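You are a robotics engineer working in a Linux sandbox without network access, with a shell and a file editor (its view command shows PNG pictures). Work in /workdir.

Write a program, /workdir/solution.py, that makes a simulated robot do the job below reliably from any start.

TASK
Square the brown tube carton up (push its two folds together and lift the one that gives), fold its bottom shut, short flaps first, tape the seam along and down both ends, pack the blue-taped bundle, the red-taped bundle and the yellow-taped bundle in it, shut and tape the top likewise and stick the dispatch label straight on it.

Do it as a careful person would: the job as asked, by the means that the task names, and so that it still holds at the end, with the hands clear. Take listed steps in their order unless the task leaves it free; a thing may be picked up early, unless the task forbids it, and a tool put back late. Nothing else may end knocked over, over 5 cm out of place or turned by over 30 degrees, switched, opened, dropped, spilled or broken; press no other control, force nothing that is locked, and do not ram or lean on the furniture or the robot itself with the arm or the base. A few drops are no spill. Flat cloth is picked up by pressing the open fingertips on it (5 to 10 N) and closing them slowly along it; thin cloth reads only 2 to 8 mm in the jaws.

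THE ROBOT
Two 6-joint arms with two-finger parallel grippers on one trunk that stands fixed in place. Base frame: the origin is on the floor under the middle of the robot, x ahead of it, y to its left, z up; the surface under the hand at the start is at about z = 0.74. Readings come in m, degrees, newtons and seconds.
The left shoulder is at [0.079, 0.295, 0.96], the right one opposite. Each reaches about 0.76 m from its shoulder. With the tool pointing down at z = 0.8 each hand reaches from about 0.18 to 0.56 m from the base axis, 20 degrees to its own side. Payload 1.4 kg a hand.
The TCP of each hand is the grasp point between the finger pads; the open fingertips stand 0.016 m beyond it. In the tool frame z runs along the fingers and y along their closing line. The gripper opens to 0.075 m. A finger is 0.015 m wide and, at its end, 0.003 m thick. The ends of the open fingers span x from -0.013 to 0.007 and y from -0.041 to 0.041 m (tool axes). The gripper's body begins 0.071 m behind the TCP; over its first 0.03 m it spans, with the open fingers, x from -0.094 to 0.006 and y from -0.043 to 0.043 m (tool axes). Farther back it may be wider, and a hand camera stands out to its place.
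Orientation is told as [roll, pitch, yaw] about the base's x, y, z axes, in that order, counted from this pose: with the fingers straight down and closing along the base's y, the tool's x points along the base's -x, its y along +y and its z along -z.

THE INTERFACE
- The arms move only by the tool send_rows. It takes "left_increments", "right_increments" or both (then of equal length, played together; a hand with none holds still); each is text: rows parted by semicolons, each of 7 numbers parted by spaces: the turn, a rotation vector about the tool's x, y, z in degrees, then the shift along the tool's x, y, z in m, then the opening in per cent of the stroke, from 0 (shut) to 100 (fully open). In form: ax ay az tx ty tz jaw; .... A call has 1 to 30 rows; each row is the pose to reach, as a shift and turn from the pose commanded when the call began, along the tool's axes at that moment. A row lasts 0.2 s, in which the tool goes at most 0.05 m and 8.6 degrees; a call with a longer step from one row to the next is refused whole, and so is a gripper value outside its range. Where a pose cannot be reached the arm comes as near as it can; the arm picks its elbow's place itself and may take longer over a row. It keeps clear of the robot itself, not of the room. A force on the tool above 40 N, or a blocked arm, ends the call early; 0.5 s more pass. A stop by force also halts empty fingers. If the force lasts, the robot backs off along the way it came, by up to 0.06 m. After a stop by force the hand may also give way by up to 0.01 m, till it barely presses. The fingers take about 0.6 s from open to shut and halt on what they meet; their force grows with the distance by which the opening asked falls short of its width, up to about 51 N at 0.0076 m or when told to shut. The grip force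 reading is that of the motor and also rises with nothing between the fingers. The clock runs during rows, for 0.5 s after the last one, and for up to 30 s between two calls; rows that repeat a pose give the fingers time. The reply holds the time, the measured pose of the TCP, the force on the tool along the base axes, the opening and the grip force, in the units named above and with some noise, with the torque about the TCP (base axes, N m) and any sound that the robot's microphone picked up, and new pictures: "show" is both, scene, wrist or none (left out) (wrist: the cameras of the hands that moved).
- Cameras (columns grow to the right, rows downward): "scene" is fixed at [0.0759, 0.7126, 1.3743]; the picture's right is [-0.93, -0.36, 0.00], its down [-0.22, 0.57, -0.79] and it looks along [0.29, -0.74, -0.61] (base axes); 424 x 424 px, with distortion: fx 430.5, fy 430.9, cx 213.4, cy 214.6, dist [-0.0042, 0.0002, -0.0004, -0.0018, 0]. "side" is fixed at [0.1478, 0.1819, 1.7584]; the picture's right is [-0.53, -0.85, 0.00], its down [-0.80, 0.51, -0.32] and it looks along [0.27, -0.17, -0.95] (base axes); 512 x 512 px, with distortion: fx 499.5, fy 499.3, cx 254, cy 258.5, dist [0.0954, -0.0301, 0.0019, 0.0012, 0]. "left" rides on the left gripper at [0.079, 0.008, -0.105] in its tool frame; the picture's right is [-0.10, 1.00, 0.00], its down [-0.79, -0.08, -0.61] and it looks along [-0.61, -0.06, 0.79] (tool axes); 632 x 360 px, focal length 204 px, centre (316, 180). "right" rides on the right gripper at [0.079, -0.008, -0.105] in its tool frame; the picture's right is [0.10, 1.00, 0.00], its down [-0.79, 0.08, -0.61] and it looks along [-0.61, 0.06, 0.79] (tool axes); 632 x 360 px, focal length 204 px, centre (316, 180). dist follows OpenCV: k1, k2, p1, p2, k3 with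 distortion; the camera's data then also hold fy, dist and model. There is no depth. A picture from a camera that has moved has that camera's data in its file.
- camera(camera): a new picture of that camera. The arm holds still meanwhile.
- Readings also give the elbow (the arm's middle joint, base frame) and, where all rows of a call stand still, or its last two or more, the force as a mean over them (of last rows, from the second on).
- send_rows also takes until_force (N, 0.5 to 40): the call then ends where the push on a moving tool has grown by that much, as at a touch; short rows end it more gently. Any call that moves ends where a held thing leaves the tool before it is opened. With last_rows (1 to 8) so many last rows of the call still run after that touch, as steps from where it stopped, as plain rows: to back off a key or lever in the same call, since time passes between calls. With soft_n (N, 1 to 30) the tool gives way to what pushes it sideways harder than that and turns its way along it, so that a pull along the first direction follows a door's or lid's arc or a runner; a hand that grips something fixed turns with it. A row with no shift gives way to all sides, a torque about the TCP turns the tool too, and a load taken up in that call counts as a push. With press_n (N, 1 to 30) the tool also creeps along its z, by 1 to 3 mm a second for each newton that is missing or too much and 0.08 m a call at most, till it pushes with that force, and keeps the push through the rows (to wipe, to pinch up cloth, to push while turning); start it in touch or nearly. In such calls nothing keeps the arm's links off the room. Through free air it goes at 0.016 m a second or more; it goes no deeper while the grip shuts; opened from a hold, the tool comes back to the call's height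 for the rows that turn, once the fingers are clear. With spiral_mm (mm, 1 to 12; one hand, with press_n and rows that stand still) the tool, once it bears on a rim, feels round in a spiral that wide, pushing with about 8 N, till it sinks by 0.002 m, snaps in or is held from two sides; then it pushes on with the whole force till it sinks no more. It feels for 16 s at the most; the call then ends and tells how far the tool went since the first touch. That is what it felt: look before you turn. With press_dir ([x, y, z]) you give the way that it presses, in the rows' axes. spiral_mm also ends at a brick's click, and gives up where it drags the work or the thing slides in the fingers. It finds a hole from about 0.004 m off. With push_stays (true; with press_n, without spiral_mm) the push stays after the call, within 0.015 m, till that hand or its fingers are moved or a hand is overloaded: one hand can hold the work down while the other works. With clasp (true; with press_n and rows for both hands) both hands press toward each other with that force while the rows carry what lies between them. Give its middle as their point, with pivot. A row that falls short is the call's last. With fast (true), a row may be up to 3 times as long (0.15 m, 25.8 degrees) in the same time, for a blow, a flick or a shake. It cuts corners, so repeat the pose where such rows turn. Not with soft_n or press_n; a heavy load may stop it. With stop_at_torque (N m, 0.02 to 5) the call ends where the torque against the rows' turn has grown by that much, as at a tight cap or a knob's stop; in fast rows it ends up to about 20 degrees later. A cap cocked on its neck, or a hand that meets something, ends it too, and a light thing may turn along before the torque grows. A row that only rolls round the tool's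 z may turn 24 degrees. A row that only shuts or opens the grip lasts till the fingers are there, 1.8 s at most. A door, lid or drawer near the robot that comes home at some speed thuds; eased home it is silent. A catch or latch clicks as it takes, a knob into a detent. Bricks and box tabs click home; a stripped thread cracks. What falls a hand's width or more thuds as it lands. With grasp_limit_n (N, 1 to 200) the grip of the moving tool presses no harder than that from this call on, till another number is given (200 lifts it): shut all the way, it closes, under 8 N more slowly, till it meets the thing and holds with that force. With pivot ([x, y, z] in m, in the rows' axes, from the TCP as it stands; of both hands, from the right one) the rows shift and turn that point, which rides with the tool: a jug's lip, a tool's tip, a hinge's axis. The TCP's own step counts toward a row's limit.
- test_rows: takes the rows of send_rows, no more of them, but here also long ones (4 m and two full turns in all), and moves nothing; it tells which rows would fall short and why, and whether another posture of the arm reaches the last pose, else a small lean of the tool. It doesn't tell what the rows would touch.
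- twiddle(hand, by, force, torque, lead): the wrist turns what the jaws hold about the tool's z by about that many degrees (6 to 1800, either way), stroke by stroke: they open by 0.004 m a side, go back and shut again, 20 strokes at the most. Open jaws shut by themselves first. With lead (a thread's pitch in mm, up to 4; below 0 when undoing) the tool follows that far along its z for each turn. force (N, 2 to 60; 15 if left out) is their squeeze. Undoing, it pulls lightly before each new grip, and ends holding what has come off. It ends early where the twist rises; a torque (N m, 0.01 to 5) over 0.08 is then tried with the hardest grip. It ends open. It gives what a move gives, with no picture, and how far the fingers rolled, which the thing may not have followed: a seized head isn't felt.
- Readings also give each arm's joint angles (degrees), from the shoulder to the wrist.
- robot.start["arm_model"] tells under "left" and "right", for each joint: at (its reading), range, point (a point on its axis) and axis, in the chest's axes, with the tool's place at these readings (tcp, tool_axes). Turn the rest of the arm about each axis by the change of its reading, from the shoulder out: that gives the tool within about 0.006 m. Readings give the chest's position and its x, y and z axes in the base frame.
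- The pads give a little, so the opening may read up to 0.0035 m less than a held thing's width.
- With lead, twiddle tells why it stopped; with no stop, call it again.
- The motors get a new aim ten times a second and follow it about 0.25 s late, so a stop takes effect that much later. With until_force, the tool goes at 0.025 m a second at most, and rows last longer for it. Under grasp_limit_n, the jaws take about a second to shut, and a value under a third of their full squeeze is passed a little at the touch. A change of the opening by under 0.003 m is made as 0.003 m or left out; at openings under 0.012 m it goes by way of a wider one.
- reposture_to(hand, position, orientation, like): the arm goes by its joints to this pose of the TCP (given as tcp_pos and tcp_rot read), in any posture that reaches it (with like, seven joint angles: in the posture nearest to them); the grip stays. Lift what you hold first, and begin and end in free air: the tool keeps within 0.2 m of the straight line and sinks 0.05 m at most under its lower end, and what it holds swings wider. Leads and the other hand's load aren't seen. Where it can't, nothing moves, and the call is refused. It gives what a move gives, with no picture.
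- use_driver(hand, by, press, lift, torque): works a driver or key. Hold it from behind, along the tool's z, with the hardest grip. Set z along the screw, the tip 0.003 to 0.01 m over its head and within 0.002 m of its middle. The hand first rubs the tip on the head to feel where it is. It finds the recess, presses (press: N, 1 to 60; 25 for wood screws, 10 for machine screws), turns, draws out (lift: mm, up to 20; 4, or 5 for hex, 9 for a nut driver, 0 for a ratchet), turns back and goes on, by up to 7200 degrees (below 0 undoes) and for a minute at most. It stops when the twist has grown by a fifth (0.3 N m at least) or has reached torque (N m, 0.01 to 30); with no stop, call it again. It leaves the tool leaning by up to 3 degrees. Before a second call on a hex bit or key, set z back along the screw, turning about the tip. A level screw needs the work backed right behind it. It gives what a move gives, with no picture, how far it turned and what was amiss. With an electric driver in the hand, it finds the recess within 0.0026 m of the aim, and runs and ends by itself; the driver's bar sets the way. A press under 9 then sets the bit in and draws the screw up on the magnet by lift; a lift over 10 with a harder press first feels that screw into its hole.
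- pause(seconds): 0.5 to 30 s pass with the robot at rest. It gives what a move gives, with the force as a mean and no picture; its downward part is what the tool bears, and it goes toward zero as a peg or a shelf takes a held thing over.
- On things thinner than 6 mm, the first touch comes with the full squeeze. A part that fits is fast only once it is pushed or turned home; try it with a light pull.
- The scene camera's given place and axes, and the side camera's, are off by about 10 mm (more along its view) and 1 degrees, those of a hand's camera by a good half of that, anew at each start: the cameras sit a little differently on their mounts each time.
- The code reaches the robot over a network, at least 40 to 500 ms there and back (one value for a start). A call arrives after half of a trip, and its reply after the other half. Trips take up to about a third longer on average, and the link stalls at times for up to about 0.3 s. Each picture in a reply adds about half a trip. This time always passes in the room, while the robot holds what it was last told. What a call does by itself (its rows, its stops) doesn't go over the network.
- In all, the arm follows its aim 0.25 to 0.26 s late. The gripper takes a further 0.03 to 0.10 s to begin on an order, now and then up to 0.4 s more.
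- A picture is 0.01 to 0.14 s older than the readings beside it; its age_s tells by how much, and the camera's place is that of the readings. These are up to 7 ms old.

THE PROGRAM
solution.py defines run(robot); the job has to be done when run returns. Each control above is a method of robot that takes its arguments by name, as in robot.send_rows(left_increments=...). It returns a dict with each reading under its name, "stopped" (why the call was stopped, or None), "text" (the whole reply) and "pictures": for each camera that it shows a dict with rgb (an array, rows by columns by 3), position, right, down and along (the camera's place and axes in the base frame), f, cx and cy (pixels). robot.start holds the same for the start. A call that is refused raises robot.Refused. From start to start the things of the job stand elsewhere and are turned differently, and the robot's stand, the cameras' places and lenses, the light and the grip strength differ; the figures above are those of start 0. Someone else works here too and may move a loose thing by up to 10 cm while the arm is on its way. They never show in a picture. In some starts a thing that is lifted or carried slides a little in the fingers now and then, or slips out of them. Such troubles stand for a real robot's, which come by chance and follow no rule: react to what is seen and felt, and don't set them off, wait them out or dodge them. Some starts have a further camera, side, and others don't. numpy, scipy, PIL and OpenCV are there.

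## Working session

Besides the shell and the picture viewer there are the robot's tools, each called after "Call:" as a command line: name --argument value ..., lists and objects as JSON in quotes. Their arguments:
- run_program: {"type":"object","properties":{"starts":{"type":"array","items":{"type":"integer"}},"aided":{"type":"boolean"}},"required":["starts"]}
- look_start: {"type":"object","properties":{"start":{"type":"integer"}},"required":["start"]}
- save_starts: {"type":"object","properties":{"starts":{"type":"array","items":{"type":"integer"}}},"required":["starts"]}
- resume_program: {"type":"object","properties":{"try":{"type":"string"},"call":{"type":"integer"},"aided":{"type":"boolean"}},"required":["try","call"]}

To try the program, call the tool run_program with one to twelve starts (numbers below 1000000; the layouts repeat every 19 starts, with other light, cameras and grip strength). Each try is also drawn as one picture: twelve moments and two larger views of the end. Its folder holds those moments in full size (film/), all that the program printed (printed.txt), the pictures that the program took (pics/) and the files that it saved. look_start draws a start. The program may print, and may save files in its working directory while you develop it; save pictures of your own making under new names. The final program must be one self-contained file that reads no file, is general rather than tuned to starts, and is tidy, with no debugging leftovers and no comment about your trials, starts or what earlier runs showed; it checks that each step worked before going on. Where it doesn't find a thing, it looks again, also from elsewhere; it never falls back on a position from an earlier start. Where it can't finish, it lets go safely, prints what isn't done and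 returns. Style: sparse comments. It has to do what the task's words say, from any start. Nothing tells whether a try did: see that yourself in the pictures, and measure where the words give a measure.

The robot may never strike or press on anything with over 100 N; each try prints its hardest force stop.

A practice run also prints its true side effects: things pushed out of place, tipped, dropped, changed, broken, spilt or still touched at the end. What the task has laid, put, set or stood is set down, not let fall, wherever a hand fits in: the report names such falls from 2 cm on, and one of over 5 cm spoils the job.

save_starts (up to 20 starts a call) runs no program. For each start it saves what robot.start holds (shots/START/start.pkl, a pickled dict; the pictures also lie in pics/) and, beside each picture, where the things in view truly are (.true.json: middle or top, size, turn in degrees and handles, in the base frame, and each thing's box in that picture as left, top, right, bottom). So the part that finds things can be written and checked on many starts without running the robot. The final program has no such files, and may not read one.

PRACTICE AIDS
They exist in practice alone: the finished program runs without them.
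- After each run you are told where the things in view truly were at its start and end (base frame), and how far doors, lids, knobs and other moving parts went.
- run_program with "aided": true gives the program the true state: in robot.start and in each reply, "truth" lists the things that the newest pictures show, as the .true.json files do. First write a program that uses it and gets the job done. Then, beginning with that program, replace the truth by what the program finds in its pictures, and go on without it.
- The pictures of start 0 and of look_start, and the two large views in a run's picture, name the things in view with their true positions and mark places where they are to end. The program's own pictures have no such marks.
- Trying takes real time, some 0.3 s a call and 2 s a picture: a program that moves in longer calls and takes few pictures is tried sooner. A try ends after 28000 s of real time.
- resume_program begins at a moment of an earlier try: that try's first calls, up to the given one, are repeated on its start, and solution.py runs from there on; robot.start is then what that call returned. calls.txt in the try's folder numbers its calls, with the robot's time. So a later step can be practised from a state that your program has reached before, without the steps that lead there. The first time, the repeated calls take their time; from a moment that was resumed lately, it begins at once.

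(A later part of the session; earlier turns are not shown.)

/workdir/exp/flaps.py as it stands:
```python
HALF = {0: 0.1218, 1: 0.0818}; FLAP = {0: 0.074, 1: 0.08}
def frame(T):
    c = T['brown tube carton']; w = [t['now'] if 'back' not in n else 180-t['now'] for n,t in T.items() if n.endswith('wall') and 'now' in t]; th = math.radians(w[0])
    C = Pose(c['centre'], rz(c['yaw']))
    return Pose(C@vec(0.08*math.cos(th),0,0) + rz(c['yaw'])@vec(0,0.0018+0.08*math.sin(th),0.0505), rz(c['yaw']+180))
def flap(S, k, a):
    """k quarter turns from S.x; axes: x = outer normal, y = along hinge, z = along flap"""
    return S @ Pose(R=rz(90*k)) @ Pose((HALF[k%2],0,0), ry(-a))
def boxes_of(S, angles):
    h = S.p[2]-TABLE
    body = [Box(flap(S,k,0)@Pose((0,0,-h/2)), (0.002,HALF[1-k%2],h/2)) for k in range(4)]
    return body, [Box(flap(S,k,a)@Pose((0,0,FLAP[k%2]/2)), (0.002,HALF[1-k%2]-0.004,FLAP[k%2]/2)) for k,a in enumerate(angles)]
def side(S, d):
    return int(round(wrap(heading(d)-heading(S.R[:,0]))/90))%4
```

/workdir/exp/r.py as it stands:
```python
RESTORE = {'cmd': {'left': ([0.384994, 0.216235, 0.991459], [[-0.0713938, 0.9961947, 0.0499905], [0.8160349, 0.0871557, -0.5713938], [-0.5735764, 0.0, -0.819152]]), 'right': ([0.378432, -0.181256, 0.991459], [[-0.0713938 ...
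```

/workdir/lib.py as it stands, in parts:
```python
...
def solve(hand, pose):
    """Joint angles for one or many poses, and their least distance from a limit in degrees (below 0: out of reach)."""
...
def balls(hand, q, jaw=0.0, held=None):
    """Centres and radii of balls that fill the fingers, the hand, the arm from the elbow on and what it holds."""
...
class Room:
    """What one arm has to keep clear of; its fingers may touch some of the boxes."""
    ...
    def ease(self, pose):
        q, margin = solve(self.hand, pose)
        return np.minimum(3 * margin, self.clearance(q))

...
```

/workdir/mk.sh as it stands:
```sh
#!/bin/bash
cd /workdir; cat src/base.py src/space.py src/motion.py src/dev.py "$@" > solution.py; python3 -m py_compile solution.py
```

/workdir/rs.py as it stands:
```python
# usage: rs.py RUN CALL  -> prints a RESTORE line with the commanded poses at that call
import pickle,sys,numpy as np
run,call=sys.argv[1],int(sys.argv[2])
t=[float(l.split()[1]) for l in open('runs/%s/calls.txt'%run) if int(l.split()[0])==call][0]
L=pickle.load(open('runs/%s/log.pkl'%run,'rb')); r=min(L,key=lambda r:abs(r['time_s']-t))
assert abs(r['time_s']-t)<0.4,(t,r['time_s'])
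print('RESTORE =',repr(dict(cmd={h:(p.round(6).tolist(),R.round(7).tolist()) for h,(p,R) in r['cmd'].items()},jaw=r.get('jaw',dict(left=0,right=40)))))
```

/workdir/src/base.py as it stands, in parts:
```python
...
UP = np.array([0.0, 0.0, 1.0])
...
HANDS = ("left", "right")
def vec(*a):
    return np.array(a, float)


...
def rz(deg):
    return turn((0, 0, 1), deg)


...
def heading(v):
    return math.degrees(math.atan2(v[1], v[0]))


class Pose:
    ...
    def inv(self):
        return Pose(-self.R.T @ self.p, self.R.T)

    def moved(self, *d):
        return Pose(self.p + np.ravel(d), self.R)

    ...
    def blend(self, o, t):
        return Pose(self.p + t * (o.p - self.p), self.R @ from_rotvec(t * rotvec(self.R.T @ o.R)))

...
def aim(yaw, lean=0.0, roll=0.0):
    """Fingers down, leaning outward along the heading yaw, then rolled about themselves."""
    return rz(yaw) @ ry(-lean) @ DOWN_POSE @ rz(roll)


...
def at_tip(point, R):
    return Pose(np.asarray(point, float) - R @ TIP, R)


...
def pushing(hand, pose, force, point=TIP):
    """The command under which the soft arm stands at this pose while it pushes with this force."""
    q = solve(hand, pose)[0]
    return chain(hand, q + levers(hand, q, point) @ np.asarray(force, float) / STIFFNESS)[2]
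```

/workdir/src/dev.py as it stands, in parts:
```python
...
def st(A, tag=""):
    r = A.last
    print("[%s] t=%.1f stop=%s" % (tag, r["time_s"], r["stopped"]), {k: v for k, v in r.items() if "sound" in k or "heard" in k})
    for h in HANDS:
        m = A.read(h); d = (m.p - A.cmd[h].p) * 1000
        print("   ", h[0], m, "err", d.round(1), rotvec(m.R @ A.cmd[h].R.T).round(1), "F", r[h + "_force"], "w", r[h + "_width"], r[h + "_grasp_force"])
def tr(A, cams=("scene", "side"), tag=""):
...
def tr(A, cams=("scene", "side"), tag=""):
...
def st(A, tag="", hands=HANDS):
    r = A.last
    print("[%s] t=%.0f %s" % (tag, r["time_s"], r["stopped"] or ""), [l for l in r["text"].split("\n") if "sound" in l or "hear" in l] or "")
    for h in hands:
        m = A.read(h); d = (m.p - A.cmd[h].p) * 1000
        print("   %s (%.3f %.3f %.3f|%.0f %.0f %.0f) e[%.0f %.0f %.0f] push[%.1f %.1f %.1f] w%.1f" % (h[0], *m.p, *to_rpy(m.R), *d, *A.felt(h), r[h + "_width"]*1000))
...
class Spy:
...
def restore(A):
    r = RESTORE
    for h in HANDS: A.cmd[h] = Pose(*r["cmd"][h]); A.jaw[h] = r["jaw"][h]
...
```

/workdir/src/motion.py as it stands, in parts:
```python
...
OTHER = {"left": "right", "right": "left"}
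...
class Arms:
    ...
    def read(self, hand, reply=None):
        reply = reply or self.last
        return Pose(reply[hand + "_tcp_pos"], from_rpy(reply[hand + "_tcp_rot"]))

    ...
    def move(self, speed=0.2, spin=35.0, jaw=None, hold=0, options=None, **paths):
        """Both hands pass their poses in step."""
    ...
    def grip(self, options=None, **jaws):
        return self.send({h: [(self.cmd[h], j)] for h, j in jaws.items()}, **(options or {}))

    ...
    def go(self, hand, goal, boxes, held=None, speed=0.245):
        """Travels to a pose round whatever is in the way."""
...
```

Call:
resume_program --try "046_start5" --call 101 --aided true

```text
start 5: the program ran to its end; ended at 218 s after 41 calls; force stops 0; side effects: none; picture: runs/056_start5/film.png
truly, at the start (base frame, m): brown tube carton middle [0.46, -0.09, 0.742], turned -90.0 degrees; blue-taped bundle middle [0.435, 0.068, 0.758], turned 86.0 degrees; brown tube carton inside top [0.415, -0.09, 0.823], turned -90.0 degrees; red-taped bundle middle [0.426, 0.141, 0.758], turned -94.0 degrees; yellow-taped bundle middle [0.574, 0.281, 0.758], turned -51.0 degrees; dispatch label middle [0.685, -0.3, 0.815], turned -90.0 degrees; brown tube carton front bottom flap middle [0.369, -0.09, 0.742], turned to 0.0 degrees (shut 90.0, open 0.0); brown tube carton left bottom flap middle [0.373, -0.05, 0.748], turned to 0.0 degrees (shut 90.0, open 0.0); brown tube carton back bottom flap middle [0.369, -0.25, 0.751], turned to 0.0 degrees (shut 90.0, open 0.0); brown tube carton left wall middle [0.46, -0.05, 0.748], turned to 2.0 degrees (shut 90.0, open 0.0); brown tube carton back wall middle [0.46, -0.25, 0.751], turned to 178.0 degrees (shut 90.0, open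 0.0); brown tube carton front top flap middle [0.551, -0.09, 0.742], turned to 0.0 degrees (shut 90.0, open 0.0); brown tube carton left top flap middle [0.547, -0.05, 0.748], turned to 0.0 degrees (shut 90.0, open 0.0); brown tube carton back top flap middle [0.551, -0.25, 0.751], turned to 0.0 degrees (shut 90.0, open 0.0); leaflet middle [0.0, 0.799, 0.873], turned 0.0 degrees
truly, at the end (base frame, m): brown tube carton middle [0.286, 0.067, 0.871], turned -87.0 degrees; blue-taped bundle middle [0.37, 0.31, 0.758], turned 90.0 degrees; brown tube carton inside top [0.368, 0.071, 0.916], turned -87.0 degrees; red-taped bundle middle [0.368, 0.38, 0.758], turned -90.0 degrees; yellow-taped bundle middle [0.58, 0.308, 0.758], turned -66.0 degrees; dispatch label middle [0.685, -0.3, 0.815], turned -90.0 degrees; brown tube carton left bottom flap middle [0.346, 0.138, 0.959], turned to 1.5 degrees (shut 90.0, open 0.0); brown tube carton left wall middle [0.347, 0.139, 0.871], turned to 49.5 degrees (shut 90.0, open 0.0); brown tube carton front bottom flap middle [0.286, 0.067, 0.963], turned to -0.7 degrees (shut 90.0, open 0.0); brown tube carton right bottom flap middle [0.357, -0.102, 0.959], turned to 3.0 degrees (shut 90.0, open 0.0); brown tube carton back bottom flap middle [0.418, -0.031, 0.963], turned to -1.4 degrees (shut 90.0, open 0.0); brown tube carton right wall middle [0.356, -0.104, 0.871], turned to 49.5 degrees (shut 90.0, open 0.0); brown tube carton left top flap middle [0.347, 0.14, 0.784], turned to -0.7 degrees (shut 90.0, open 0.0); brown tube carton back wall middle [0.417, -0.031, 0.871], turned to 130.5 degrees (shut 90.0, open 0.0); brown tube carton front top flap middle [0.286, 0.067, 0.78], turned to 0.1 degrees (shut 90.0, open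 0.0); brown tube carton back top flap middle [0.417, -0.031, 0.78], turned to -1.0 degrees (shut 90.0, open 0.0)
truly, parts that move: brown tube carton front bottom flap turns from 90 (shut) to 0 (open) degrees: 0 at the start, -4.4 to 0.2 on the way, -0.7 at the end; brown tube carton left bottom flap turns from 90 (shut) to 0 (open) degrees: 0 at the start, 0 to 3.3 on the way, 1.5 at the end; brown tube carton back bottom flap turns from 90 (shut) to 0 (open) degrees: 0 at the start, -1.6 to 0.9 on the way, -1.4 at the end; brown tube carton left wall turns from 90 (shut) to 0 (open) degrees: 2 at the start, 2 to 112.7 on the way, 49.5 at the end; brown tube carton back wall turns from 90 (shut) to 0 (open) degrees: 178 at the start, 67.3 to 178 on the way, 130.5 at the end; brown tube carton front top flap turns from 90 (shut) to 0 (open) degrees: 0 at the start, -4.7 to 0.6 on the way, 0.1 at the end; brown tube carton left top flap turns from 90 (shut) to 0 (open) degrees: 0 at the start, -0.7 to 0.1 on the way, -0.7 at the end; brown tube carton back top flap turns from 90 (shut) to 0 (open) degrees: 0 at the start, -1.6 to 7.1 on the way, -1 at the end
.0, 90) [0.385, 0.03, 0.916] kb=1 kw=87 fb=-2 ft=-0 lb=1 lt=0 lw=93 rb=5 rt=0 rw=93
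[90] t=182  
   l (0.302 0.118 0.992|0 -35 -91) e[-1 3 0] push[0.2 -0.9 -0.9] w2.6
   r (0.379 -0.075 0.959|-3 -22 88) e[12 -15 28] push[0.4 4.6 -11.2] w0.0
   T  ([0.304, 0.033, 0.871], -90.0, 90) None kb=1 kt=1 kw=67 fb=-3 ft=-0 lb=1 lt=0 lw=113 rb=12 rt=0 rw=113
[145] t=185  
   l (0.304 0.119 0.992|1 -34 -92) e[2 4 0] push[-0.3 -1.0 -0.5] w2.6
   r (0.389 -0.084 0.956|-8 -6 88) e[23 5 68] push[3.1 -0.7 -24.0] w0.0
   T  ([0.308, 0.034, 0.871], -90.0, 90) None kb=1 kt=5 kw=68 fb=-4 ft=-3 lb=1 lt=0 lw=112 rb=16 rt=0 rw=112
[160] t=186  
   l (0.306 0.119 0.991|1 -34 -92) e[3 4 -0] push[-0.6 -1.1 -0.3] w2.6
   r (0.393 -0.087 0.956|-9 -3 88) e[28 14 72] push[3.6 -3.3 -25.6] w0.0
   T  ([0.311, 0.034, 0.871], -89.0, 90) None kb=1 kt=7 kw=69 fb=-4 ft=-5 lb=1 lt=-0 lw=111 rb=17 rt=0 rw=111
   T  ([0.297, 0.055, 0.871], -86.0, 90) [0.378, 0.061, 0.916] kb=1 kt=1 kw=84 fb=-1 ft=-1 lb=1 lt=-1 lw=96 rb=6 rt=0 rw=96
[pinch] t=203  
   l (0.358 0.224 0.986|0 -55 -86) e[1 3 -1] push[0.2 -1.3 -1.0] w0.0
   r (0.304 -0.027 1.001|-2 -37 95) e[2 5 9] push[-0.1 0.1 -2.2] w2.6
   T  ([0.297, 0.079, 0.871], -87.0, 90) [0.378, 0.084, 0.916] kb=1 kw=94 fb=-1 ft=0 lb=1 lt=-1 lw=86 rb=4 rt=0 rw=86
[20] t=205  
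   l (0.359 0.185 0.987|-0 -50 -87) e[1 4 -2] push[-0.3 -1.0 -0.1] w0.0
   r (0.304 -0.027 1.001|-2 -37 95) e[2 4 9] push[0.0 0.2 -2.5] w2.6
   T  ([0.297, 0.079, 0.871], -87.0, 90) [0.378, 0.084, 0.916] kb=0 kw=118 fb=-1 ft=0 lb=3 lt=-1 lw=62 rb=4 rt=0 rw=62
[90] t=208  
   l (0.368 0.148 0.946|2 -23 -86) e[12 3 13] push[-0.5 -1.3 -5.6] w0.0
   r (0.304 -0.028 1.000|-2 -37 95) e[2 4 9] push[0.0 0.1 -2.2] w2.6
   T  ([0.297, 0.079, 0.871], -87.0, 90) [0.378, 0.084, 0.916] kb=-2 kw=148 fb=-1 ft=0 lb=3 lt=-1 lw=32 rb=4 rt=0 rw=32
[145] t=210  
   l (0.372 0.158 0.919|3 -7 -85) e[19 -14 30] push[1.3 3.8 -13.7] w0.0
   r (0.304 -0.028 1.000|-2 -37 96) e[1 4 9] push[0.1 0.3 -2.4] w2.6
   T  ([0.296, 0.079, 0.871], -87.0, 90) [0.378, 0.084, 0.916] kb=-2 kt=-2 kw=159 fb=-2 ft=1 lb=3 lt=-1 lw=21 rb=3 rw=21
[160] t=212  
   l (0.373 0.162 0.922|4 -5 -85) e[20 -23 38] push[2.7 6.6 -17.8] w0.0
   r (0.304 -0.028 1.000|-2 -37 96) e[2 4 9] push[0.0 0.2 -2.3] w2.6
   T  ([0.296, 0.078, 0.871], -87.0, 90) [0.378, 0.083, 0.916] kb=-2 kt=-1 kw=159 fb=-2 ft=1 lb=3 lt=-1 lw=21 rb=3 rw=21
   T  ([0.286, 0.067, 0.871], -87.0, 90) [0.368, 0.071, 0.916] kb=-1 kw=130 fb=-1 ft=0 lb=2 lt=-1 lw=50 rb=3 rt=0 rw=50
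```

```bash
cd /workdir
cat > exp/x.py <<'E'
EDGE = vec(0.007,0,-0.012)
def run(robot):
    robot = Spy(robot); A = Arms(robot); restore(A)
    A.move(right=A.cmd['right'].moved(0,-0.08,0.03)); A.grip(left=0,right=0)
    ang = {}
    HOME = {'left': Pose((0.30,0.33,1.0),aim(0,10)), 'right': Pose((0.30,-0.33,1.0),aim(0,10))}
    for w in ('left','right'):
        S = frame(tr(A,('scene','side'))); o = OTHER[w]
        k = side(S, vec(0,1 if o=='left' else -1,0))
        body, fl = boxes_of(S,[ang.get(i,0) for i in range(4)])
        out = heading(flap(S,k,0).R[:,0]); R = aim(out-3*np.sign(out),72)
        def ramp(a, f=0, up=0):
            return pushing(w, Pose(flap(S,k,a)@vec(0,0,0.074)+UP*up-R@EDGE, R), f*R[:,0], EDGE)
        A.go(o, HOME[o], body+fl); A.go(w, ramp(0,up=0.04), body+fl); A.move(**{w:ramp(0,up=0.01)}, speed=0.1)
        A.move(**{w:[ramp(a,f) for a,f in ((0,3),(10,5),(20,6),(35,7),(50,7),(65,7),(80,7))]}, speed=0.05); st(A,'80',[w]); tr(A,('side',))
        A.move(**{w:[ramp(a) for a in (65,45,25)]+[ramp(20,up=0.02)]}, speed=0.1); ang[k]=45
    A.go('right', HOME['right'], body+fl)
    for w in ('right','left'):
        S = frame(tr(A,('scene','side'))); o = OTHER[w]
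        k = side(S, vec(0,1 if w=='left' else -1,0)); kk = side(S, vec(-1,0,0))
        body, fl = boxes_of(S,[ang.get(i,0) for i in range(4)])
        inward = heading(-flap(S,k,0).R[:,0])
        P = at_tip(flap(S,kk,0)@vec(0,0,0.058)-flap(S,k,0).R[:,0]*0.085, aim(inward+180,35))
        def arc(a, f=0, out=0):
            F = flap(S,k,a); lat = flap(S,kk,0).R[:,0]*0.01
            return pushing(w, at_tip(F@vec(0.007+out,0,0.058)+lat, aim(inward,55-0.35*a)), -f*F.R[:,0])
        A.grip(**{w:0,o:50})
        A.go(w, arc(40,out=0.04), body+fl); A.go(o, P.moved(0,0,0.045), body+fl)
        A.move(**{o:P, w:arc(40,out=0.01)}, speed=0.08); A.grip(**{o:0}); st(A,'pinch'); tr(A,('side',))
        for aa in ((55,70,90),(110,130,145),(160,)):
            A.move(**{w:[arc(a,4) for a in aa]}, speed=0.05); st(A,str(aa[-1]),[w]); tr(A,('side',))
        A.move(**{w:[arc(a) for a in (150,125,100,80,60)]}, speed=0.08); ang[k]=95
        A.grip(**{o:50}); A.move(**{o:P.moved(0,0,0.045), w:arc(60).moved(0,0,0.02)}, speed=0.1)
    tr(A,('side','scene'))
E
./mk.sh exp/r.py exp/flaps.py exp/x.py
```

```text
(no output)
```

Call:
resume_program --try "046_start5" --call 101 --aided true

```text
start 5: the program ran to its end; ended at 256 s after 55 calls; force stops 0; side effects: none; picture: runs/057_start5/film.png
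truly, at the start (base frame, m): brown tube carton middle [0.46, -0.09, 0.742], turned -90.0 degrees; blue-taped bundle middle [0.435, 0.068, 0.758], turned 86.0 degrees; brown tube carton inside top [0.415, -0.09, 0.823], turned -90.0 degrees; red-taped bundle middle [0.426, 0.141, 0.758], turned -94.0 degrees; yellow-taped bundle middle [0.574, 0.281, 0.758], turned -51.0 degrees; dispatch label middle [0.685, -0.3, 0.815], turned -90.0 degrees; brown tube carton front bottom flap middle [0.369, -0.09, 0.742], turned to 0.0 degrees (shut 90.0, open 0.0); brown tube carton left bottom flap middle [0.373, -0.05, 0.748], turned to 0.0 degrees (shut 90.0, open 0.0); brown tube carton back bottom flap middle [0.369, -0.25, 0.751], turned to 0.0 degrees (shut 90.0, open 0.0); brown tube carton left wall middle [0.46, -0.05, 0.748], turned to 2.0 degrees (shut 90.0, open 0.0); brown tube carton back wall middle [0.46, -0.25, 0.751], turned to 178.0 degrees (shut 90.0, open 0.0); brown tube carton front top flap middle [0.551, -0.09, 0.742], turned to 0.0 degrees (shut 90.0, open 0.0); brown tube carton left top flap middle [0.547, -0.05, 0.748], turned to 0.0 degrees (shut 90.0, open 0.0); brown tube carton back top flap middle [0.551, -0.25, 0.751], turned to 0.0 degrees (shut 90.0, open 0.0); leaflet middle [0.0, 0.799, 0.873], turned 0.0 degrees
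truly, at the end (base frame, m): brown tube carton middle [0.308, 0.025, 0.871], turned -97.0 degrees; blue-taped bundle middle [0.37, 0.31, 0.758], turned 90.0 degrees; brown tube carton inside top [0.389, 0.015, 0.916], turned -97.0 degrees; red-taped bundle middle [0.368, 0.38, 0.758], turned -90.0 degrees; yellow-taped bundle middle [0.58, 0.308, 0.758], turned -66.0 degrees; dispatch label middle [0.685, -0.3, 0.815], turned -90.0 degrees; brown tube carton left bottom flap middle [0.401, 0.099, 0.924], turned to 81.8 degrees (shut 90.0, open 0.0); brown tube carton front bottom flap middle [0.308, 0.025, 0.963], turned to 0.1 degrees (shut 90.0, open 0.0); brown tube carton left wall middle [0.404, 0.139, 0.871], turned to 92.1 degrees (shut 90.0, open 0.0); brown tube carton back bottom flap middle [0.472, 0.01, 0.963], turned to -1.4 degrees (shut 90.0, open 0.0); brown tube carton right bottom flap middle [0.377, -0.064, 0.928], turned to 76.8 degrees (shut 90.0, open 0.0); brown tube carton back wall middle [0.471, 0.011, 0.871], turned to 87.9 degrees (shut 90.0, open 0.0); brown tube carton right wall middle [0.374, -0.103, 0.871], turned to 92.1 degrees (shut 90.0, open 0.0); brown tube carton left top flap middle [0.404, 0.139, 0.784], turned to 0.1 degrees (shut 90.0, open 0.0); brown tube carton front top flap middle [0.308, 0.025, 0.78], turned to -0.0 degrees (shut 90.0, open 0.0); brown tube carton back top flap middle [0.47, 0.011, 0.78], turned to 0.7 degrees (shut 90.0, open 0.0)
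truly, parts that move: brown tube carton front bottom flap turns from 90 (shut) to 0 (open) degrees: 0 at the start, -1.5 to 0.3 on the way, 0.1 at the end; brown tube carton left bottom flap turns from 90 (shut) to 0 (open) degrees: 0 at the start, 0 to 153.5 on the way, 81.8 at the end; brown tube carton back bottom flap turns from 90 (shut) to 0 (open) degrees: 0 at the start, -1.5 to 0.9 on the way, -1.4 at the end; brown tube carton left wall turns from 90 (shut) to 0 (open) degrees: 2 at the start, 2 to 92.3 on the way, 92.1 at the end; brown tube carton back wall turns from 90 (shut) to 0 (open) degrees: 178 at the start, 87.7 to 178 on the way, 87.9 at the end; brown tube carton front top flap turns from 90 (shut) to 0 (open) degrees: 0 at the start, -0.4 to 0.9 on the way, -0 at the end; brown tube carton left top flap turns from 90 (shut) to 0 (open) degrees: 0 at the start, 0 to 0.1 on the way, 0.1 at the end; brown tube carton back top flap turns from 90 (shut) to 0 (open) degrees: 0 at the start, -0.1 to 1.1 on the way, 0.7 at the end
.916] kb=-2 kt=-0 kw=92 fb=0 ft=1 lb=1 lw=88 rb=96 rt=0 rw=88
   T  ([0.308, 0.028, 0.871], -95.0, 90) [0.39, 0.02, 0.916] kb=-2 kt=-0 kw=92 fb=0 ft=1 lb=1 lw=88 rb=50 rt=0 rw=88
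[80] t=202  
   r (0.389 0.070 0.915|10 -68 72) e[9 12 29] push[0.1 -0.1 -3.2] w0.0
   T  ([0.31, 0.029, 0.871], -95.0, 90) [0.391, 0.022, 0.916] kb=-2 kt=1 kw=92 fb=0 ft=-0 lb=105 lt=0 lw=88 rb=40 rw=88
   T  ([0.31, 0.029, 0.871], -95.0, 90) [0.391, 0.022, 0.916] kb=-1 fb=0 ft=-0 lb=55 lt=0 lw=88 rb=40 rt=0 rw=88
[pinch] t=223  
   l (0.319 0.122 0.990|-0 -35 -95) e[1 1 -2] push[-0.1 -0.2 0.0] w2.6
   r (0.371 -0.090 0.990|-0 -41 85) e[-0 0 3] push[0.2 0.4 -0.8] w0.0
   T  ([0.313, 0.029, 0.871], -94.0, 90) [0.395, 0.023, 0.916] kb=-1 kw=93 fb=-1 ft=-0 lb=55 lt=0 lw=87 rb=40 rt=0 rw=87
[90] t=225  
   r (0.371 -0.053 0.942|1 -24 85) e[2 5 12] push[0.4 -0.4 -3.6] w0.0
   T  ([0.313, 0.029, 0.871], -94.0, 90) [0.395, 0.023, 0.916] kb=-2 kt=1 kw=92 fb=-1 ft=-0 lb=55 lw=88 rb=84 rt=0 rw=88
[145] t=228  
   r (0.379 -0.061 0.900|-1 -6 85) e[12 25 12] push[-0.5 -3.9 -4.8] w0.0
   T  ([0.312, 0.027, 0.871], -95.0, 90) [0.393, 0.02, 0.916] kb=-2 kt=1 kw=93 fb=-2 ft=-0 lb=55 lw=87 rb=133 rt=0 rw=87
[160] t=229  
   r (0.383 -0.068 0.895|-3 -2 85) e[17 31 12] push[-1.0 -5.1 -5.2] w0.0
   T  ([0.308, 0.024, 0.872], -96.0, 90) [0.389, 0.015, 0.916] kb=-2 kt=1 kw=94 fb=-2 ft=-0 lb=55 lw=86 rb=137 rt=0 rw=86
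   T  ([0.309, 0.024, 0.871], -96.0, 90) None kb=-2 kt=1 kw=93 fb=-2 ft=-0 lb=55 lt=0 lw=87 rb=77 rt=0 rw=87
[pinch] t=243  
   l (0.392 0.123 0.989|0 -41 -96) e[1 1 1] push[0.0 -0.2 -0.9] w0.0
   r (0.298 -0.074 0.991|-0 -35 84) e[-0 1 -0] push[-0.3 -0.5 0.7] w2.6
   T  ([0.308, 0.024, 0.871], -97.0, 90) None kb=-1 kt=1 kw=93 fb=0 ft=-0 lb=55 lt=0 lw=87 rb=77 rt=0 rw=87
[90] t=246  
   l (0.385 0.086 0.940|-1 -23 -96) e[2 -4 8] push[0.1 0.1 -2.9] w0.0
   T  ([0.308, 0.024, 0.871], -97.0, 90) [0.389, 0.014, 0.916] kb=-1 kt=1 kw=92 fb=0 ft=-0 lb=87 lt=0 lw=88 rb=77 rw=88
[145] t=248  
   l (0.390 0.102 0.895|0 -4 -96) e[4 -15 6] push[-0.0 2.6 -1.9] w0.0
   T  ([0.308, 0.025, 0.871], -97.0, 90) [0.389, 0.014, 0.916] kb=-1 kt=1 kw=88 fb=0 ft=-0 lb=138 lt=0 lw=92 rb=77 rw=92
[160] t=250  
   l (0.391 0.113 0.887|0 2 -96) e[4 -16 3] push[0.0 3.0 -1.4] w0.0
   T  ([0.308, 0.025, 0.871], -97.0, 90) [0.389, 0.015, 0.916] kb=-1 kt=1 kw=88 fb=0 ft=-0 lb=154 lt=0 lw=92 rb=77 rw=92
   T  ([0.308, 0.025, 0.871], -97.0, 90) [0.389, 0.015, 0.916] kb=-1 kt=1 kw=88 fb=0 ft=-0 lb=82 lt=0 lw=92 rb=77 rw=92
```

```bash
cd /workdir && c=$(grep send_rows runs/057_start5/calls.txt | tail -1 | cut -d' ' -f1); echo $c; python3 rs.py 057_start5 $c > exp/r.py && cat >> exp/flaps.py <<'E'
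HOME = {'left': Pose((0.30,0.33,1.0),aim(0,10)), 'right': Pose((0.30,-0.33,1.0),aim(0,10))}
def yaw_to(A, S, centre, turn_by, ang):
    kk = side(S, vec(1,0,0)); k = side(S, vec(0,-1,0)); n = flap(S,k,0).R[:,0]
    body, fl = boxes_of(S,ang)
    P = at_tip(flap(S,kk,0)@vec(0,0,0.055)+n*0.04, aim(heading(-n),30))
    E = Pose((*centre,S.p[2]), rz(turn_by)@S.R); G = S.inv()@P
    A.go('left',HOME['left'],body+fl); A.grip(right=50); A.go('right',P.moved(0,0,0.045),body+fl); A.move(right=P, speed=0.08); A.grip(right=0)
    A.move(right=[pushing('right',(S.blend(E,t)@G).moved(0,0,0.02),(0,0,1)) for t in np.linspace(0,1,7)]+[E@G], speed=0.08, spin=25)
    A.grip(right=50); A.move(right=(E@G).moved(0,0,0.05), speed=0.08)
E
cat > exp/x.py <<'E'
def run(robot):
    robot = Spy(robot); A = Arms(robot); restore(A)
    S = frame(tr(A,('scene','side')))
    yaw_to(A,S,(0.42,-0.03),-83,[80,0,80,0])
    S = frame(tr(A,('scene','side'))); body, fl = boxes_of(S,[80,0,80,0])
    K = {'left':side(S,vec(0,1,0)),'right':side(S,vec(0,-1,0))}
    def face(h, a, f=0, r=0.066, out=0):
        F = flap(S,K[h],a); n = flap(S,K[h],0).R[:,0]
        return pushing(h, at_tip(F@vec(0.004+out,0,r), aim(-85*np.sign(n[1]), 58)), -f*F.R[:,0])
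    A.grip(left=40,right=40)
    for h in ('right','left'): A.go(h, face(h,0,out=0.04), body+fl)
    A.move(**{h:face(h,0,out=0.008) for h in HANDS}, speed=0.1); st(A,'at'); tr(A,('side',))
    for aa,f in (((0,10),4),((20,),6),((30,45),7),((60,75),7),((90,),7),((90,),10)):
        A.move(**{h:[face(h,a,f) for a in aa] for h in HANDS}, speed=0.05); st(A,str(aa[-1])); T=tr(A,('side',))
        if aa[-1]>=45 and T['brown tube carton front bottom flap']['now']<aa[-1]/2: return
    A.move(**{h:[face(h,a) for a in (70,50,30,10)] for h in HANDS}, speed=0.08); tr(A,('side',))
E
./mk.sh exp/r.py exp/flaps.py exp/x.py
```

```text
154
```

Call:
resume_program --try "057_start5" --call 154 --aided true

```text
start 5: the program ran to its end; ended at 289 s after 23 calls; force stops 0; side effects: tube carton back bottom is still touched; tube carton front bottom is still touched; picture: runs/058_start5/film.png
truly, at the start (base frame, m): brown tube carton middle [0.46, -0.09, 0.742], turned -90.0 degrees; blue-taped bundle middle [0.435, 0.068, 0.758], turned 86.0 degrees; brown tube carton inside top [0.415, -0.09, 0.823], turned -90.0 degrees; red-taped bundle middle [0.426, 0.141, 0.758], turned -94.0 degrees; yellow-taped bundle middle [0.574, 0.281, 0.758], turned -51.0 degrees; dispatch label middle [0.685, -0.3, 0.815], turned -90.0 degrees; brown tube carton front bottom flap middle [0.369, -0.09, 0.742], turned to 0.0 degrees (shut 90.0, open 0.0); brown tube carton left bottom flap middle [0.373, -0.05, 0.748], turned to 0.0 degrees (shut 90.0, open 0.0); brown tube carton back bottom flap middle [0.369, -0.25, 0.751], turned to 0.0 degrees (shut 90.0, open 0.0); brown tube carton left wall middle [0.46, -0.05, 0.748], turned to 2.0 degrees (shut 90.0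, open 0.0); brown tube carton back wall middle [0.46, -0.25, 0.751], turned to 178.0 degrees (shut 90.0, open 0.0); brown tube carton front top flap middle [0.551, -0.09, 0.742], turned to 0.0 degrees (shut 90.0, open 0.0); brown tube carton left top flap middle [0.547, -0.05, 0.748], turned to 0.0 degrees (shut 90.0, open 0.0); brown tube carton back top flap middle [0.551, -0.25, 0.751], turned to 0.0 degrees (shut 90.0, open 0.0); leaflet middle [0.0, 0.799, 0.873], turned 0.0 degrees
truly, at the end (base frame, m): brown tube carton middle [0.427, 0.051, 0.871], turned 179.0 degrees; blue-taped bundle middle [0.37, 0.31, 0.758], turned 90.0 degrees; red-taped bundle middle [0.368, 0.38, 0.758], turned -90.0 degrees; yellow-taped bundle middle [0.58, 0.308, 0.758], turned -66.0 degrees; dispatch label middle [0.685, -0.3, 0.815], turned -90.0 degrees; brown tube carton back bottom flap middle [0.424, -0.105, 0.962], turned to 11.7 degrees (shut 90.0, open 0.0); brown tube carton front bottom flap middle [0.427, 0.042, 0.962], turned to 11.6 degrees (shut 90.0, open 0.0); brown tube carton back wall middle [0.424, -0.113, 0.871], turned to 90.1 degrees (shut 90.0, open 0.0); brown tube carton left bottom flap middle [0.507, -0.033, 0.924], turned to 81.7 degrees (shut 90.0, open 0.0); brown tube carton right bottom flap middle [0.343, -0.03, 0.927], turned to 77.3 degrees (shut 90.0, open 0.0); brown tube carton front top flap middle [0.427, 0.05, 0.78], turned to 0.3 degrees (shut 90.0, open 0.0); brown tube carton left wall middle [0.547, -0.034, 0.871], turned to 89.9 degrees (shut 90.0, open 0.0); brown tube carton back top flap middle [0.424, -0.113, 0.78], turned to 0.6 degrees (shut 90.0, open 0.0); brown tube carton right wall middle [0.304, -0.029, 0.871],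 turned to 89.9 degrees (shut 90.0, open 0.0); brown tube carton left top flap middle [0.547, -0.034, 0.784], turned to 0.1 degrees (shut 90.0, open 0.0); brown tube carton right top flap middle [0.304, -0.029, 0.784], turned to 0.0 degrees (shut 90.0, open 0.0)
truly, parts that move: brown tube carton front bottom flap turns from 90 (shut) to 0 (open) degrees: 0 at the start, -1.5 to 12.3 on the way, 11.6 at the end; brown tube carton left bottom flap turns from 90 (shut) to 0 (open) degrees: 0 at the start, 0 to 153.5 on the way, 81.7 at the end; brown tube carton back bottom flap turns from 90 (shut) to 0 (open) degrees: 0 at the start, -1.5 to 11.7 on the way, 11.7 at the end; brown tube carton left wall turns from 90 (shut) to 0 (open) degrees: 2 at the start, 2 to 92.3 on the way, 89.9 at the end; brown tube carton back wall turns from 90 (shut) to 0 (open) degrees: 178 at the start, 87.7 to 178 on the way, 90.1 at the end; brown tube carton front top flap turns from 90 (shut) to 0 (open) degrees: 0 at the start, -0.4 to 0.9 on the way, 0.3 at the end; brown tube carton left top flap turns from 90 (shut) to 0 (open) degrees: 0 at the start, 0 to 0.1 on the way, 0.1 at the end; brown tube carton back top flap turns from 90 (shut) to 0 (open) degrees: 0 at the start, -0.1 to 1.1 on the way, 0.6 at the end
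   T  ([0.308, 0.025, 0.871], -97.0, 90) [0.389, 0.015, 0.916] kb=-1 kt=1 kw=88 fb=0 ft=-0 lb=82 lt=0 lw=92 rb=77 rw=92
   T  ([0.43, 0.051, 0.871], 179.0, 90) [0.429, -0.03, 0.916] kb=-0 kt=1 kw=92 fb=0 ft=0 lb=82 lw=88 rb=77 rt=0 rw=88
[at] t=283  
   l (0.426 0.079 0.998|0 -58 -85) e[0 1 4] push[0.7 -1.4 -1.4] w30.0
   r (0.424 -0.140 0.994|0 -58 85) e[1 -1 -1] push[-0.1 0.3 -0.4] w29.7
   T  ([0.43, 0.051, 0.871], 179.0, 90) [0.429, -0.03, 0.916] kb=-0 kt=1 kw=92 fb=0 ft=0 lb=82 lw=88 rb=77 rt=0 rw=88
[10] t=285  
   l (0.423 0.059 0.996|0 -58 -85) e[3 12 -1] push[0.5 -4.5 -1.5] w30.0
   r (0.422 -0.119 0.993|1 -59 85) e[4 -11 -4] push[0.1 3.5 -1.1] w29.7
   T  ([0.427, 0.05, 0.871], 179.0, 90) [0.426, -0.031, 0.916] kb=9 kt=1 kw=91 fb=10 ft=0 lb=82 lw=89 rb=77 rt=0 rw=89
[20] t=286  
   l (0.425 0.057 0.989|-1 -57 -83) e[9 24 -2] push[0.7 -8.9 -3.1] w30.0
   r (0.424 -0.117 0.986|0 -56 84) e[9 -23 -5] push[0.2 7.9 -2.3] w29.7
   T  ([0.427, 0.051, 0.871], 179.0, 90) [0.426, -0.031, 0.916] kb=11 kt=1 kw=90 fb=12 ft=0 lb=82 lw=90 rb=77 rt=0 rw=90
[45] t=288  
   l (0.428 0.065 0.946|-3 -48 -76) e[17 50 -14] push[0.6 -14.8 -4.1] w29.7
   r (0.428 -0.123 0.952|1 -49 79) e[16 -46 -11] push[0.8 14.4 -4.2] w29.4
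   T  ([0.427, 0.051, 0.871], 179.0, 90) [0.425, -0.031, 0.916] kb=12 kt=1 kw=90 fb=12 ft=0 lb=82 lt=0 lw=90 rb=77 rw=90
```

```bash
cd /workdir
sed -n 100,128p runs/057_start5/calls.txt | tr '\n' ';'; cat > t.py <<'E'
from lib import *
exec(open('exp/flaps.py').read())
for cx,cy,yaw in ((0.39,0.02,0),(0.42,0,0),(0.42,-0.04,0),(0.42,0,15),(0.42,0,-15)):
  S=Pose((cx,cy,0.922),rz(90+yaw))   # k=0 left, 2 right, 1 near, 3 far
  body,fl=boxes_of(S,[90,0,90,0])
  for kk in (1,3):
    n=flap(S,kk,0).R[:,0]; u=S.R[:,0]
    H=at_tip(S.p+u*0.074-n*0.02-UP*0.005,aim(heading(u),46))
    qh,m=solve('right',H)
    out=[]
    for lean in (30,45,60,75,90):
      G=flap(S,kk,0).inv()@at_tip(flap(S,kk,0)@vec(0,0,0.055)+u*0.09,aim(heading(-u),lean))
      S2=Pose((0.42,-0.03,0.922),rz(180))
      out.append((lean,[int(Room('left',[],[],balls('right',qh) if a<=40 else None,5).ease(flap(S,kk,a)@G)) for a in (0,20,40,60,75)],int(Room('left').ease(flap(S2,kk,75)@G))))
    print(cx,cy,yaw,kk,int(m),out)
E
python3 t.py
```

```text
100 164.2 s send_rows;101 167.3 s send_rows;102 168.7 s send_rows;103 169.6 s send_rows;104 169.8 s camera;105 170.2 s camera;106 173.4 s send_rows;107 176.9 s send_rows;108 178.0 s send_rows;109 182.3 s send_rows;110 182.5 s camera;111 185.4 s send_rows;112 185.6 s camera;113 186.0 s camera;114 191.6 s send_rows;115 196.8 s send_rows;116 197.9 s send_rows;117 202.2 s send_rows;118 202.4 s camera;119 205.3 s send_rows;120 211.1 s send_rows;121 211.3 s camera;122 211.6 s camera;123 212.8 s send_rows;124 216.1 s send_rows;125 220.1 s send_rows;126 221.5 s send_rows;127 222.6 s send_rows;128 222.8 s camera;0.39 0.02 0 1 40 [(30, [7, -27, -63, -164, -193], 77), (45, [19, -11, -33, -109, -180], 63), (60, [30, 5, -5, -73, -121], 48), (75, [40, 23, 13, -39, -86], 37), (90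, [0, -1, -1, -2, -2], 17)]
0.39 0.02 0 3 54 [(30, [7, -27, -48, 77, 40], -183), (45, [19, -11, -16, 68, 34], -175), (60, [30, 5, 1, 72, 45], -97), (75, [40, 23, 13, 52, 50], 5), (90, [-2, -2, -2, -1, -1], 27)]
0.42 0 0 1 33 [(30, [7, -27, -102, -160, -191], 77), (45, [19, -11, -46, -154, -188], 63), (60, [30, 5, -5, -89, -158], 48), (75, [40, 23, 13, -29, -93], 37), (90, [11, 9, 7, 7, 6], 17)]
0.42 0 0 3 48 [(30, [-1, -27, -48, 100, 64], -183), (45, [19, -11, -16, 91, 59], -175), (60, [30, 5, 1, 94, 57], -97), (75, [40, 23, 13, 60, 56], 5), (90, [4, 5, 6, 7, 7], 27)]
0.42 -0.04 0 1 41 [(30, [7, -27, -107, -151, -187], 77), (45, [19, -11, -33, -141, -181], 63), (60, [30, 5, 1, -64, -169], 48), (75, [40, 23, 13, 16, -12], 37), (90, [35, 30, 18, 25, 24], 17)]
0.42 -0.04 0 3 51 [(30, [-18, -27, -48, 116, 82], -183), (45, [19, -11, -16, 102, 68], -175), (60, [30, 5, 1, 101, 57], -97), (75, [40, 23, 13, 80, 50], 5), (90, [20, 22, 18, 26, 27], 27)]
0.42 0 15 1 22 [(30, [7, -27, -48, -97, -176], 77), (45, [19, -11, -16, -25, -100], 63), (60, [30, 5, 1, 37, -2], 48), (75, [40, 23, 13, 29, 17], 37), (90, [36, 31, 18, 20, 4], 17)]
0.42 0 15 3 40 [(30, [7, -27, -48, 99, 67], -183), (45, [19, -11, -16, 74, 46], -175), (60, [30, 5, 1, 61, 34], -97), (75, [40, 23, 13, 62, 15], 5), (90, [45, 31, 18, 19, -5], 27)]
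0.42 0 -15 1 42 [(30, [7, -55, -139, -173, -198], 77), (45, [19, -43, -142, -175, -199], 63), (60, [30, -41, -150, -179, -201], 48), (75, [-16, -64, -120, -192, -207], 37), (90, [-185, -159, -171, -180, -183], 17)]
0.42 0 -15 3 54 [(30, [-64, -27, -48, 99, 79], -183), (45, [-51, -11, -16, 86, 85], -175), (60, [-53, 5, 1, 66, 68], -97), (75, [-89, -3, -12, -6, 14], 5), (90, [-252, -251, -212, -175, -158], 27)]
```

```bash
cd /workdir && python3 rs.py 057_start5 119 > exp/r.py && cat > exp/x.py <<'E'
CAM = vec(0.082,0,-0.109)
def run(robot):
    robot = Spy(robot); A = Arms(robot); restore(A)
    S = frame(tr(A,('scene','side')))
    k = side(S,vec(0,1,0)); S = S@Pose(R=rz(90*k)); u = S.R[:,0]
    body, fl = boxes_of(S,[55,0,40,0]); n = flap(S,3,0).R[:,0]
    def hold(inb, up, lean):
        R = aim(heading(u), lean); return Pose(S.p-u*(0.122-inb)-n*0.02+UP*(0.027+up)-R@CAM, R)
    G = flap(S,3,0).inv()@at_tip(flap(S,3,0)@vec(0,0,0.058)+u*0.088, aim(heading(-u),75))
    A.go('right', hold(0.02,0.075,55), body+fl)
    for w in ((0.025,0.04,60),(0.035,0.015,62),(0.045,0.0,56),(0.047,-0.005,46),(0.047,-0.015,46)):
        A.move(right=pushing('right',hold(*w),(0,0,-4),CAM), speed=0.05); st(A,str(w),['right']); tr(A,('side',))
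    A.grip(left=40); A.go('left', flap(S,3,0)@G@Pose((0,0,-0.055)), body+fl); A.move(left=flap(S,3,0)@G, speed=0.06); A.grip(left=0); st(A,'pinch'); tr(A,('side','left'))
    for aa in ((10,20),(30,40)):
        A.move(left=[pushing('left',flap(S,3,a)@G,(0,0,-2)) for a in aa], speed=0.05, spin=20); st(A,str(aa),['left']); tr(A,('side',))
    A.move(right=[hold(0.047,0.03,46).moved(-n*0.015),hold(0.0,0.1,46).moved(-n*0.03)], speed=0.1); tr(A,('side',))
    for aa in ((50,60),(70,80)):
        A.move(left=[pushing('left',flap(S,3,a)@G,(0,0,-2)) for a in aa], speed=0.05, spin=20); st(A,str(aa),['left']); tr(A,('side',))
E
./mk.sh exp/r.py exp/flaps.py exp/x.py
```

```text
(no output)
```

Call:
resume_program --try "057_start5" --call 119 --aided true

```text
start 5: the program crashed; ended at 221 s after 15 calls; force stops 0; side effects: tube carton right bottom is still touched; picture: runs/059_start5/film.png
truly, at the start (base frame, m): brown tube carton middle [0.46, -0.09, 0.742], turned -90.0 degrees; blue-taped bundle middle [0.435, 0.068, 0.758], turned 86.0 degrees; brown tube carton inside top [0.415, -0.09, 0.823], turned -90.0 degrees; red-taped bundle middle [0.426, 0.141, 0.758], turned -94.0 degrees; yellow-taped bundle middle [0.574, 0.281, 0.758], turned -51.0 degrees; dispatch label middle [0.685, -0.3, 0.815], turned -90.0 degrees; brown tube carton front bottom flap middle [0.369, -0.09, 0.742], turned to 0.0 degrees (shut 90.0, open 0.0); brown tube carton left bottom flap middle [0.373, -0.05, 0.748], turned to 0.0 degrees (shut 90.0, open 0.0); brown tube carton back bottom flap middle [0.369, -0.25, 0.751], turned to 0.0 degrees (shut 90.0, open 0.0); brown tube carton left wall middle [0.46, -0.05, 0.748], turned to 2.0 degrees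 (shut 90.0, open 0.0); brown tube carton back wall middle [0.46, -0.25, 0.751], turned to 178.0 degrees (shut 90.0, open 0.0); brown tube carton front top flap middle [0.551, -0.09, 0.742], turned to 0.0 degrees (shut 90.0, open 0.0); brown tube carton left top flap middle [0.547, -0.05, 0.748], turned to 0.0 degrees (shut 90.0, open 0.0); brown tube carton back top flap middle [0.551, -0.25, 0.751], turned to 0.0 degrees (shut 90.0, open 0.0); leaflet middle [0.0, 0.799, 0.873], turned 0.0 degrees
truly, at the end (base frame, m): brown tube carton middle [0.311, 0.042, 0.871], turned -96.0 degrees; blue-taped bundle middle [0.37, 0.31, 0.758], turned 90.0 degrees; brown tube carton inside top [0.392, 0.033, 0.916], turned -96.0 degrees; red-taped bundle middle [0.368, 0.38, 0.758], turned -90.0 degrees; yellow-taped bundle middle [0.58, 0.308, 0.758], turned -66.0 degrees; dispatch label middle [0.685, -0.3, 0.815], turned -90.0 degrees; brown tube carton left bottom flap middle [0.4, 0.117, 0.942], turned to 55.1 degrees (shut 90.0, open 0.0); brown tube carton front bottom flap middle [0.311, 0.042, 0.963], turned to -0.2 degrees (shut 90.0, open 0.0); brown tube carton left wall middle [0.406, 0.15, 0.871], turned to 87.0 degrees (shut 90.0, open 0.0); brown tube carton back wall middle [0.473, 0.015, 0.871], turned to 93.0 degrees (shut 90.0, open 0.0); brown tube carton back bottom flap middle [0.474, 0.015, 0.963], turned to -1.5 degrees (shut 90.0, open 0.0); brown tube carton right bottom flap middle [0.384, -0.055, 0.933], turned to 69.2 degrees (shut 90.0, open 0.0); brown tube carton front top flap middle [0.311, 0.042, 0.78], turned to -0.5 degrees (shut 90.0, open 0.0); brown tube carton left top flap middle [0.406, 0.15, 0.784], turned to 0.1 degrees (shut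 90.0, open 0.0); brown tube carton right wall middle [0.378, -0.093, 0.871], turned to 87.0 degrees (shut 90.0, open 0.0); brown tube carton back top flap middle [0.472, 0.015, 0.78], turned to 1.3 degrees (shut 90.0, open 0.0)
truly, parts that move: brown tube carton front bottom flap turns from 90 (shut) to 0 (open) degrees: 0 at the start, -0.2 to 0.2 on the way, -0.2 at the end; brown tube carton left bottom flap turns from 90 (shut) to 0 (open) degrees: 0 at the start, 0 to 105.2 on the way, 55.1 at the end; brown tube carton back bottom flap turns from 90 (shut) to 0 (open) degrees: 0 at the start, -1.5 to 0.9 on the way, -1.5 at the end; brown tube carton left wall turns from 90 (shut) to 0 (open) degrees: 2 at the start, 2 to 87.6 on the way, 87 at the end; brown tube carton back wall turns from 90 (shut) to 0 (open) degrees: 178 at the start, 92.4 to 178 on the way, 93 at the end; brown tube carton front top flap turns from 90 (shut) to 0 (open) degrees: 0 at the start, -0.5 to 0.9 on the way, -0.5 at the end; brown tube carton left top flap turns from 90 (shut) to 0 (open) degrees: 0 at the start, 0 to 0.1 on the way, 0.1 at the end; brown tube carton back top flap turns from 90 (shut) to 0 (open) degrees: 0 at the start, -0.1 to 1.3 on the way, 1.3 at the end
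   T  ([0.31, 0.029, 0.871], -95.0, 90) [0.391, 0.022, 0.916] kb=-1 kt=1 kw=92 fb=0 ft=-0 lb=55 lt=0 lw=88 rb=40 rw=88
[(0.025, 0.04, 60)] t=210  
   r (0.369 0.056 0.991|3 -58 82) e[-0 1 1] push[-0.4 -0.4 0.8] w0.0
   T  ([0.31, 0.029, 0.871], -95.0, 90) [0.391, 0.022, 0.916] kb=-1 kt=1 kw=92 fb=0 ft=-0 lb=55 lt=0 lw=88 rb=40 rw=88
[(0.035, 0.015, 62)] t=212  
   r (0.373 0.064 0.972|3 -60 82) e[3 -0 3] push[-0.1 0.9 -0.6] w0.0
   T  ([0.31, 0.03, 0.871], -95.0, 90) [0.391, 0.022, 0.916] kb=-1 kt=1 kw=92 fb=0 ft=-0 lb=55 lt=0 lw=87 rb=45 rw=88
[(0.045, 0.0, 56)] t=214  
   r (0.373 0.074 0.946|3 -55 82) e[2 -2 6] push[0.5 2.1 -2.1] w0.0
   T  ([0.311, 0.041, 0.871], -96.0, 90) None kb=-1 kt=1 kw=93 fb=-0 ft=-0 lb=55 lt=0 lw=87 rb=58 rt=0 rw=87
[(0.047, -0.005, 46)] t=216  
   r (0.373 0.075 0.920|2 -45 83) e[2 -2 6] push[0.5 2.6 -2.4] w0.0
   T  ([0.311, 0.042, 0.871], -96.0, 90) None kb=-1 kt=1 kw=93 fb=-0 ft=-0 lb=55 lt=0 lw=87 rb=64 rt=0 rw=87
[(0.047, -0.015, 46)] t=217  
   r (0.374 0.076 0.917|2 -45 83) e[3 -1 13] push[1.2 4.8 -4.8] w0.0
   T  ([0.311, 0.042, 0.871], -96.0, 90) None kb=-2 kt=1 kw=93 fb=-0 ft=-0 lb=55 lt=0 lw=87 rb=69 rt=0 rw=87
   <15 send_rows> left hand out of reach, approached as far as the arm can: row 10 (row 10: joint 4 at its end (1 is at the shoulder); short by 0.007 m and 3.0 degrees)
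[FAILED] t=221  
   l (0.387 0.251 0.997|-27 -30 -49) e[0 0 0] push[0.0 0.0 0.0] w30.0
   r (0.374 0.076 0.917|2 -45 83) e[3 -1 13] push[1.1 4.7 -4.7] w0.0
Traceback (most recent call last):
  File "solution.py", line 548, in run
    A.grip(left=40); A.go('left', flap(S,3,0)@G@Pose((0,0,-0.055)), body+fl); A.move(left=flap(S,3,0)@G, speed=0.06); A.grip(left=0); st(A,'pinch'); tr(A,('side','left'))
                     ~~~~^^^^^^^^^^^^^^^^^^^^^^^^^^^^^^^^^^^^^^^^^^^^^^^^^^^
  File "solution.py", line 395, in go
    return self.move(speed=0.245, spin=42, **{hand: poses[:-1]})
           ~~~~~~~~~^^^^^^^^^^^^^^^^^^^^^^^^^^^^^^^^^^^^^^^^^^^^
  File "solution.py", line 509, in _strict
    if not ok and not soft: st(self, "FAILED"); raise RuntimeError("move failed")
                                                ^^^^^^^^^^^^^^^^^^^^^^^^^^^^^^^^^
RuntimeError: move failed
```

```bash
cd /workdir && ls runs/059_start5/pics runs/059_start5/film | tr '\n' ' '; cat crop.py; f=$(ls runs/059_start5/pics/*side.png | tail -1); g=$(ls runs/059_start5/film/*.png | tail -1); python3 - <<E
from PIL import Image
a=Image.open("$f").convert('RGB'); b=Image.open("$g").convert('RGB'); print(a.size,b.size)
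a=a.crop((130,110,390,370)).resize((780,780),Image.LANCZOS); w,h=b.size; b=b.crop((int(w*.3),int(h*.15),int(w*.9),int(h*.75))).resize((780,780),Image.LANCZOS)
o=Image.new('RGB',(1560,780)); o.paste(a,(0,0)); o.paste(b,(780,0)); o.save('v/a.png')
E
```

```text
runs/059_start5/film: 00_164s.png 01_173s.png 02_173s.png 03_183s.png 04_183s.png 05_197s.png 06_197s.png 07_205s.png 08_205s.png 09_217s.png 10_217s.png 11_221s.png  runs/059_start5/pics: 155_scene.json 155_scene.png 156_side.json 156_side.png 159_side.json 159_side.png 161_side.json 161_side.png 163_side.json 163_side.png 165_side.json 165_side.png 168_side.json 168_side.png import sys,cv2,numpy as np
# crop.py out cols scale x0 y0 x1 y1 rot files...
out,cols,s=sys.argv[1],int(sys.argv[2]),float(sys.argv[3]); x0,y0,x1,y1,rot=map(int,sys.argv[4:9])
ims=[]
for f in sys.argv[9:]:
    im=cv2.imread(f)[y0:y1,x0:x1]; im=np.ascontiguousarray(np.rot90(im,rot)); im=cv2.resize(im,None,fx=s,fy=s,interpolation=cv2.INTER_CUBIC)
    im=(255*(im/255.)**0.75).astype(np.uint8); cv2.putText(im,f.split('/')[-1],(3,14),0,0.5,(0,255,255),1); ims.append(im)
while len(ims)%cols: ims.append(ims[0]*0)
cv2.imwrite(out,np.vstack([np.hstack(ims[i:i+cols]) for i in range(0,len(ims),cols)]))
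(512, 512) (640, 400)
```

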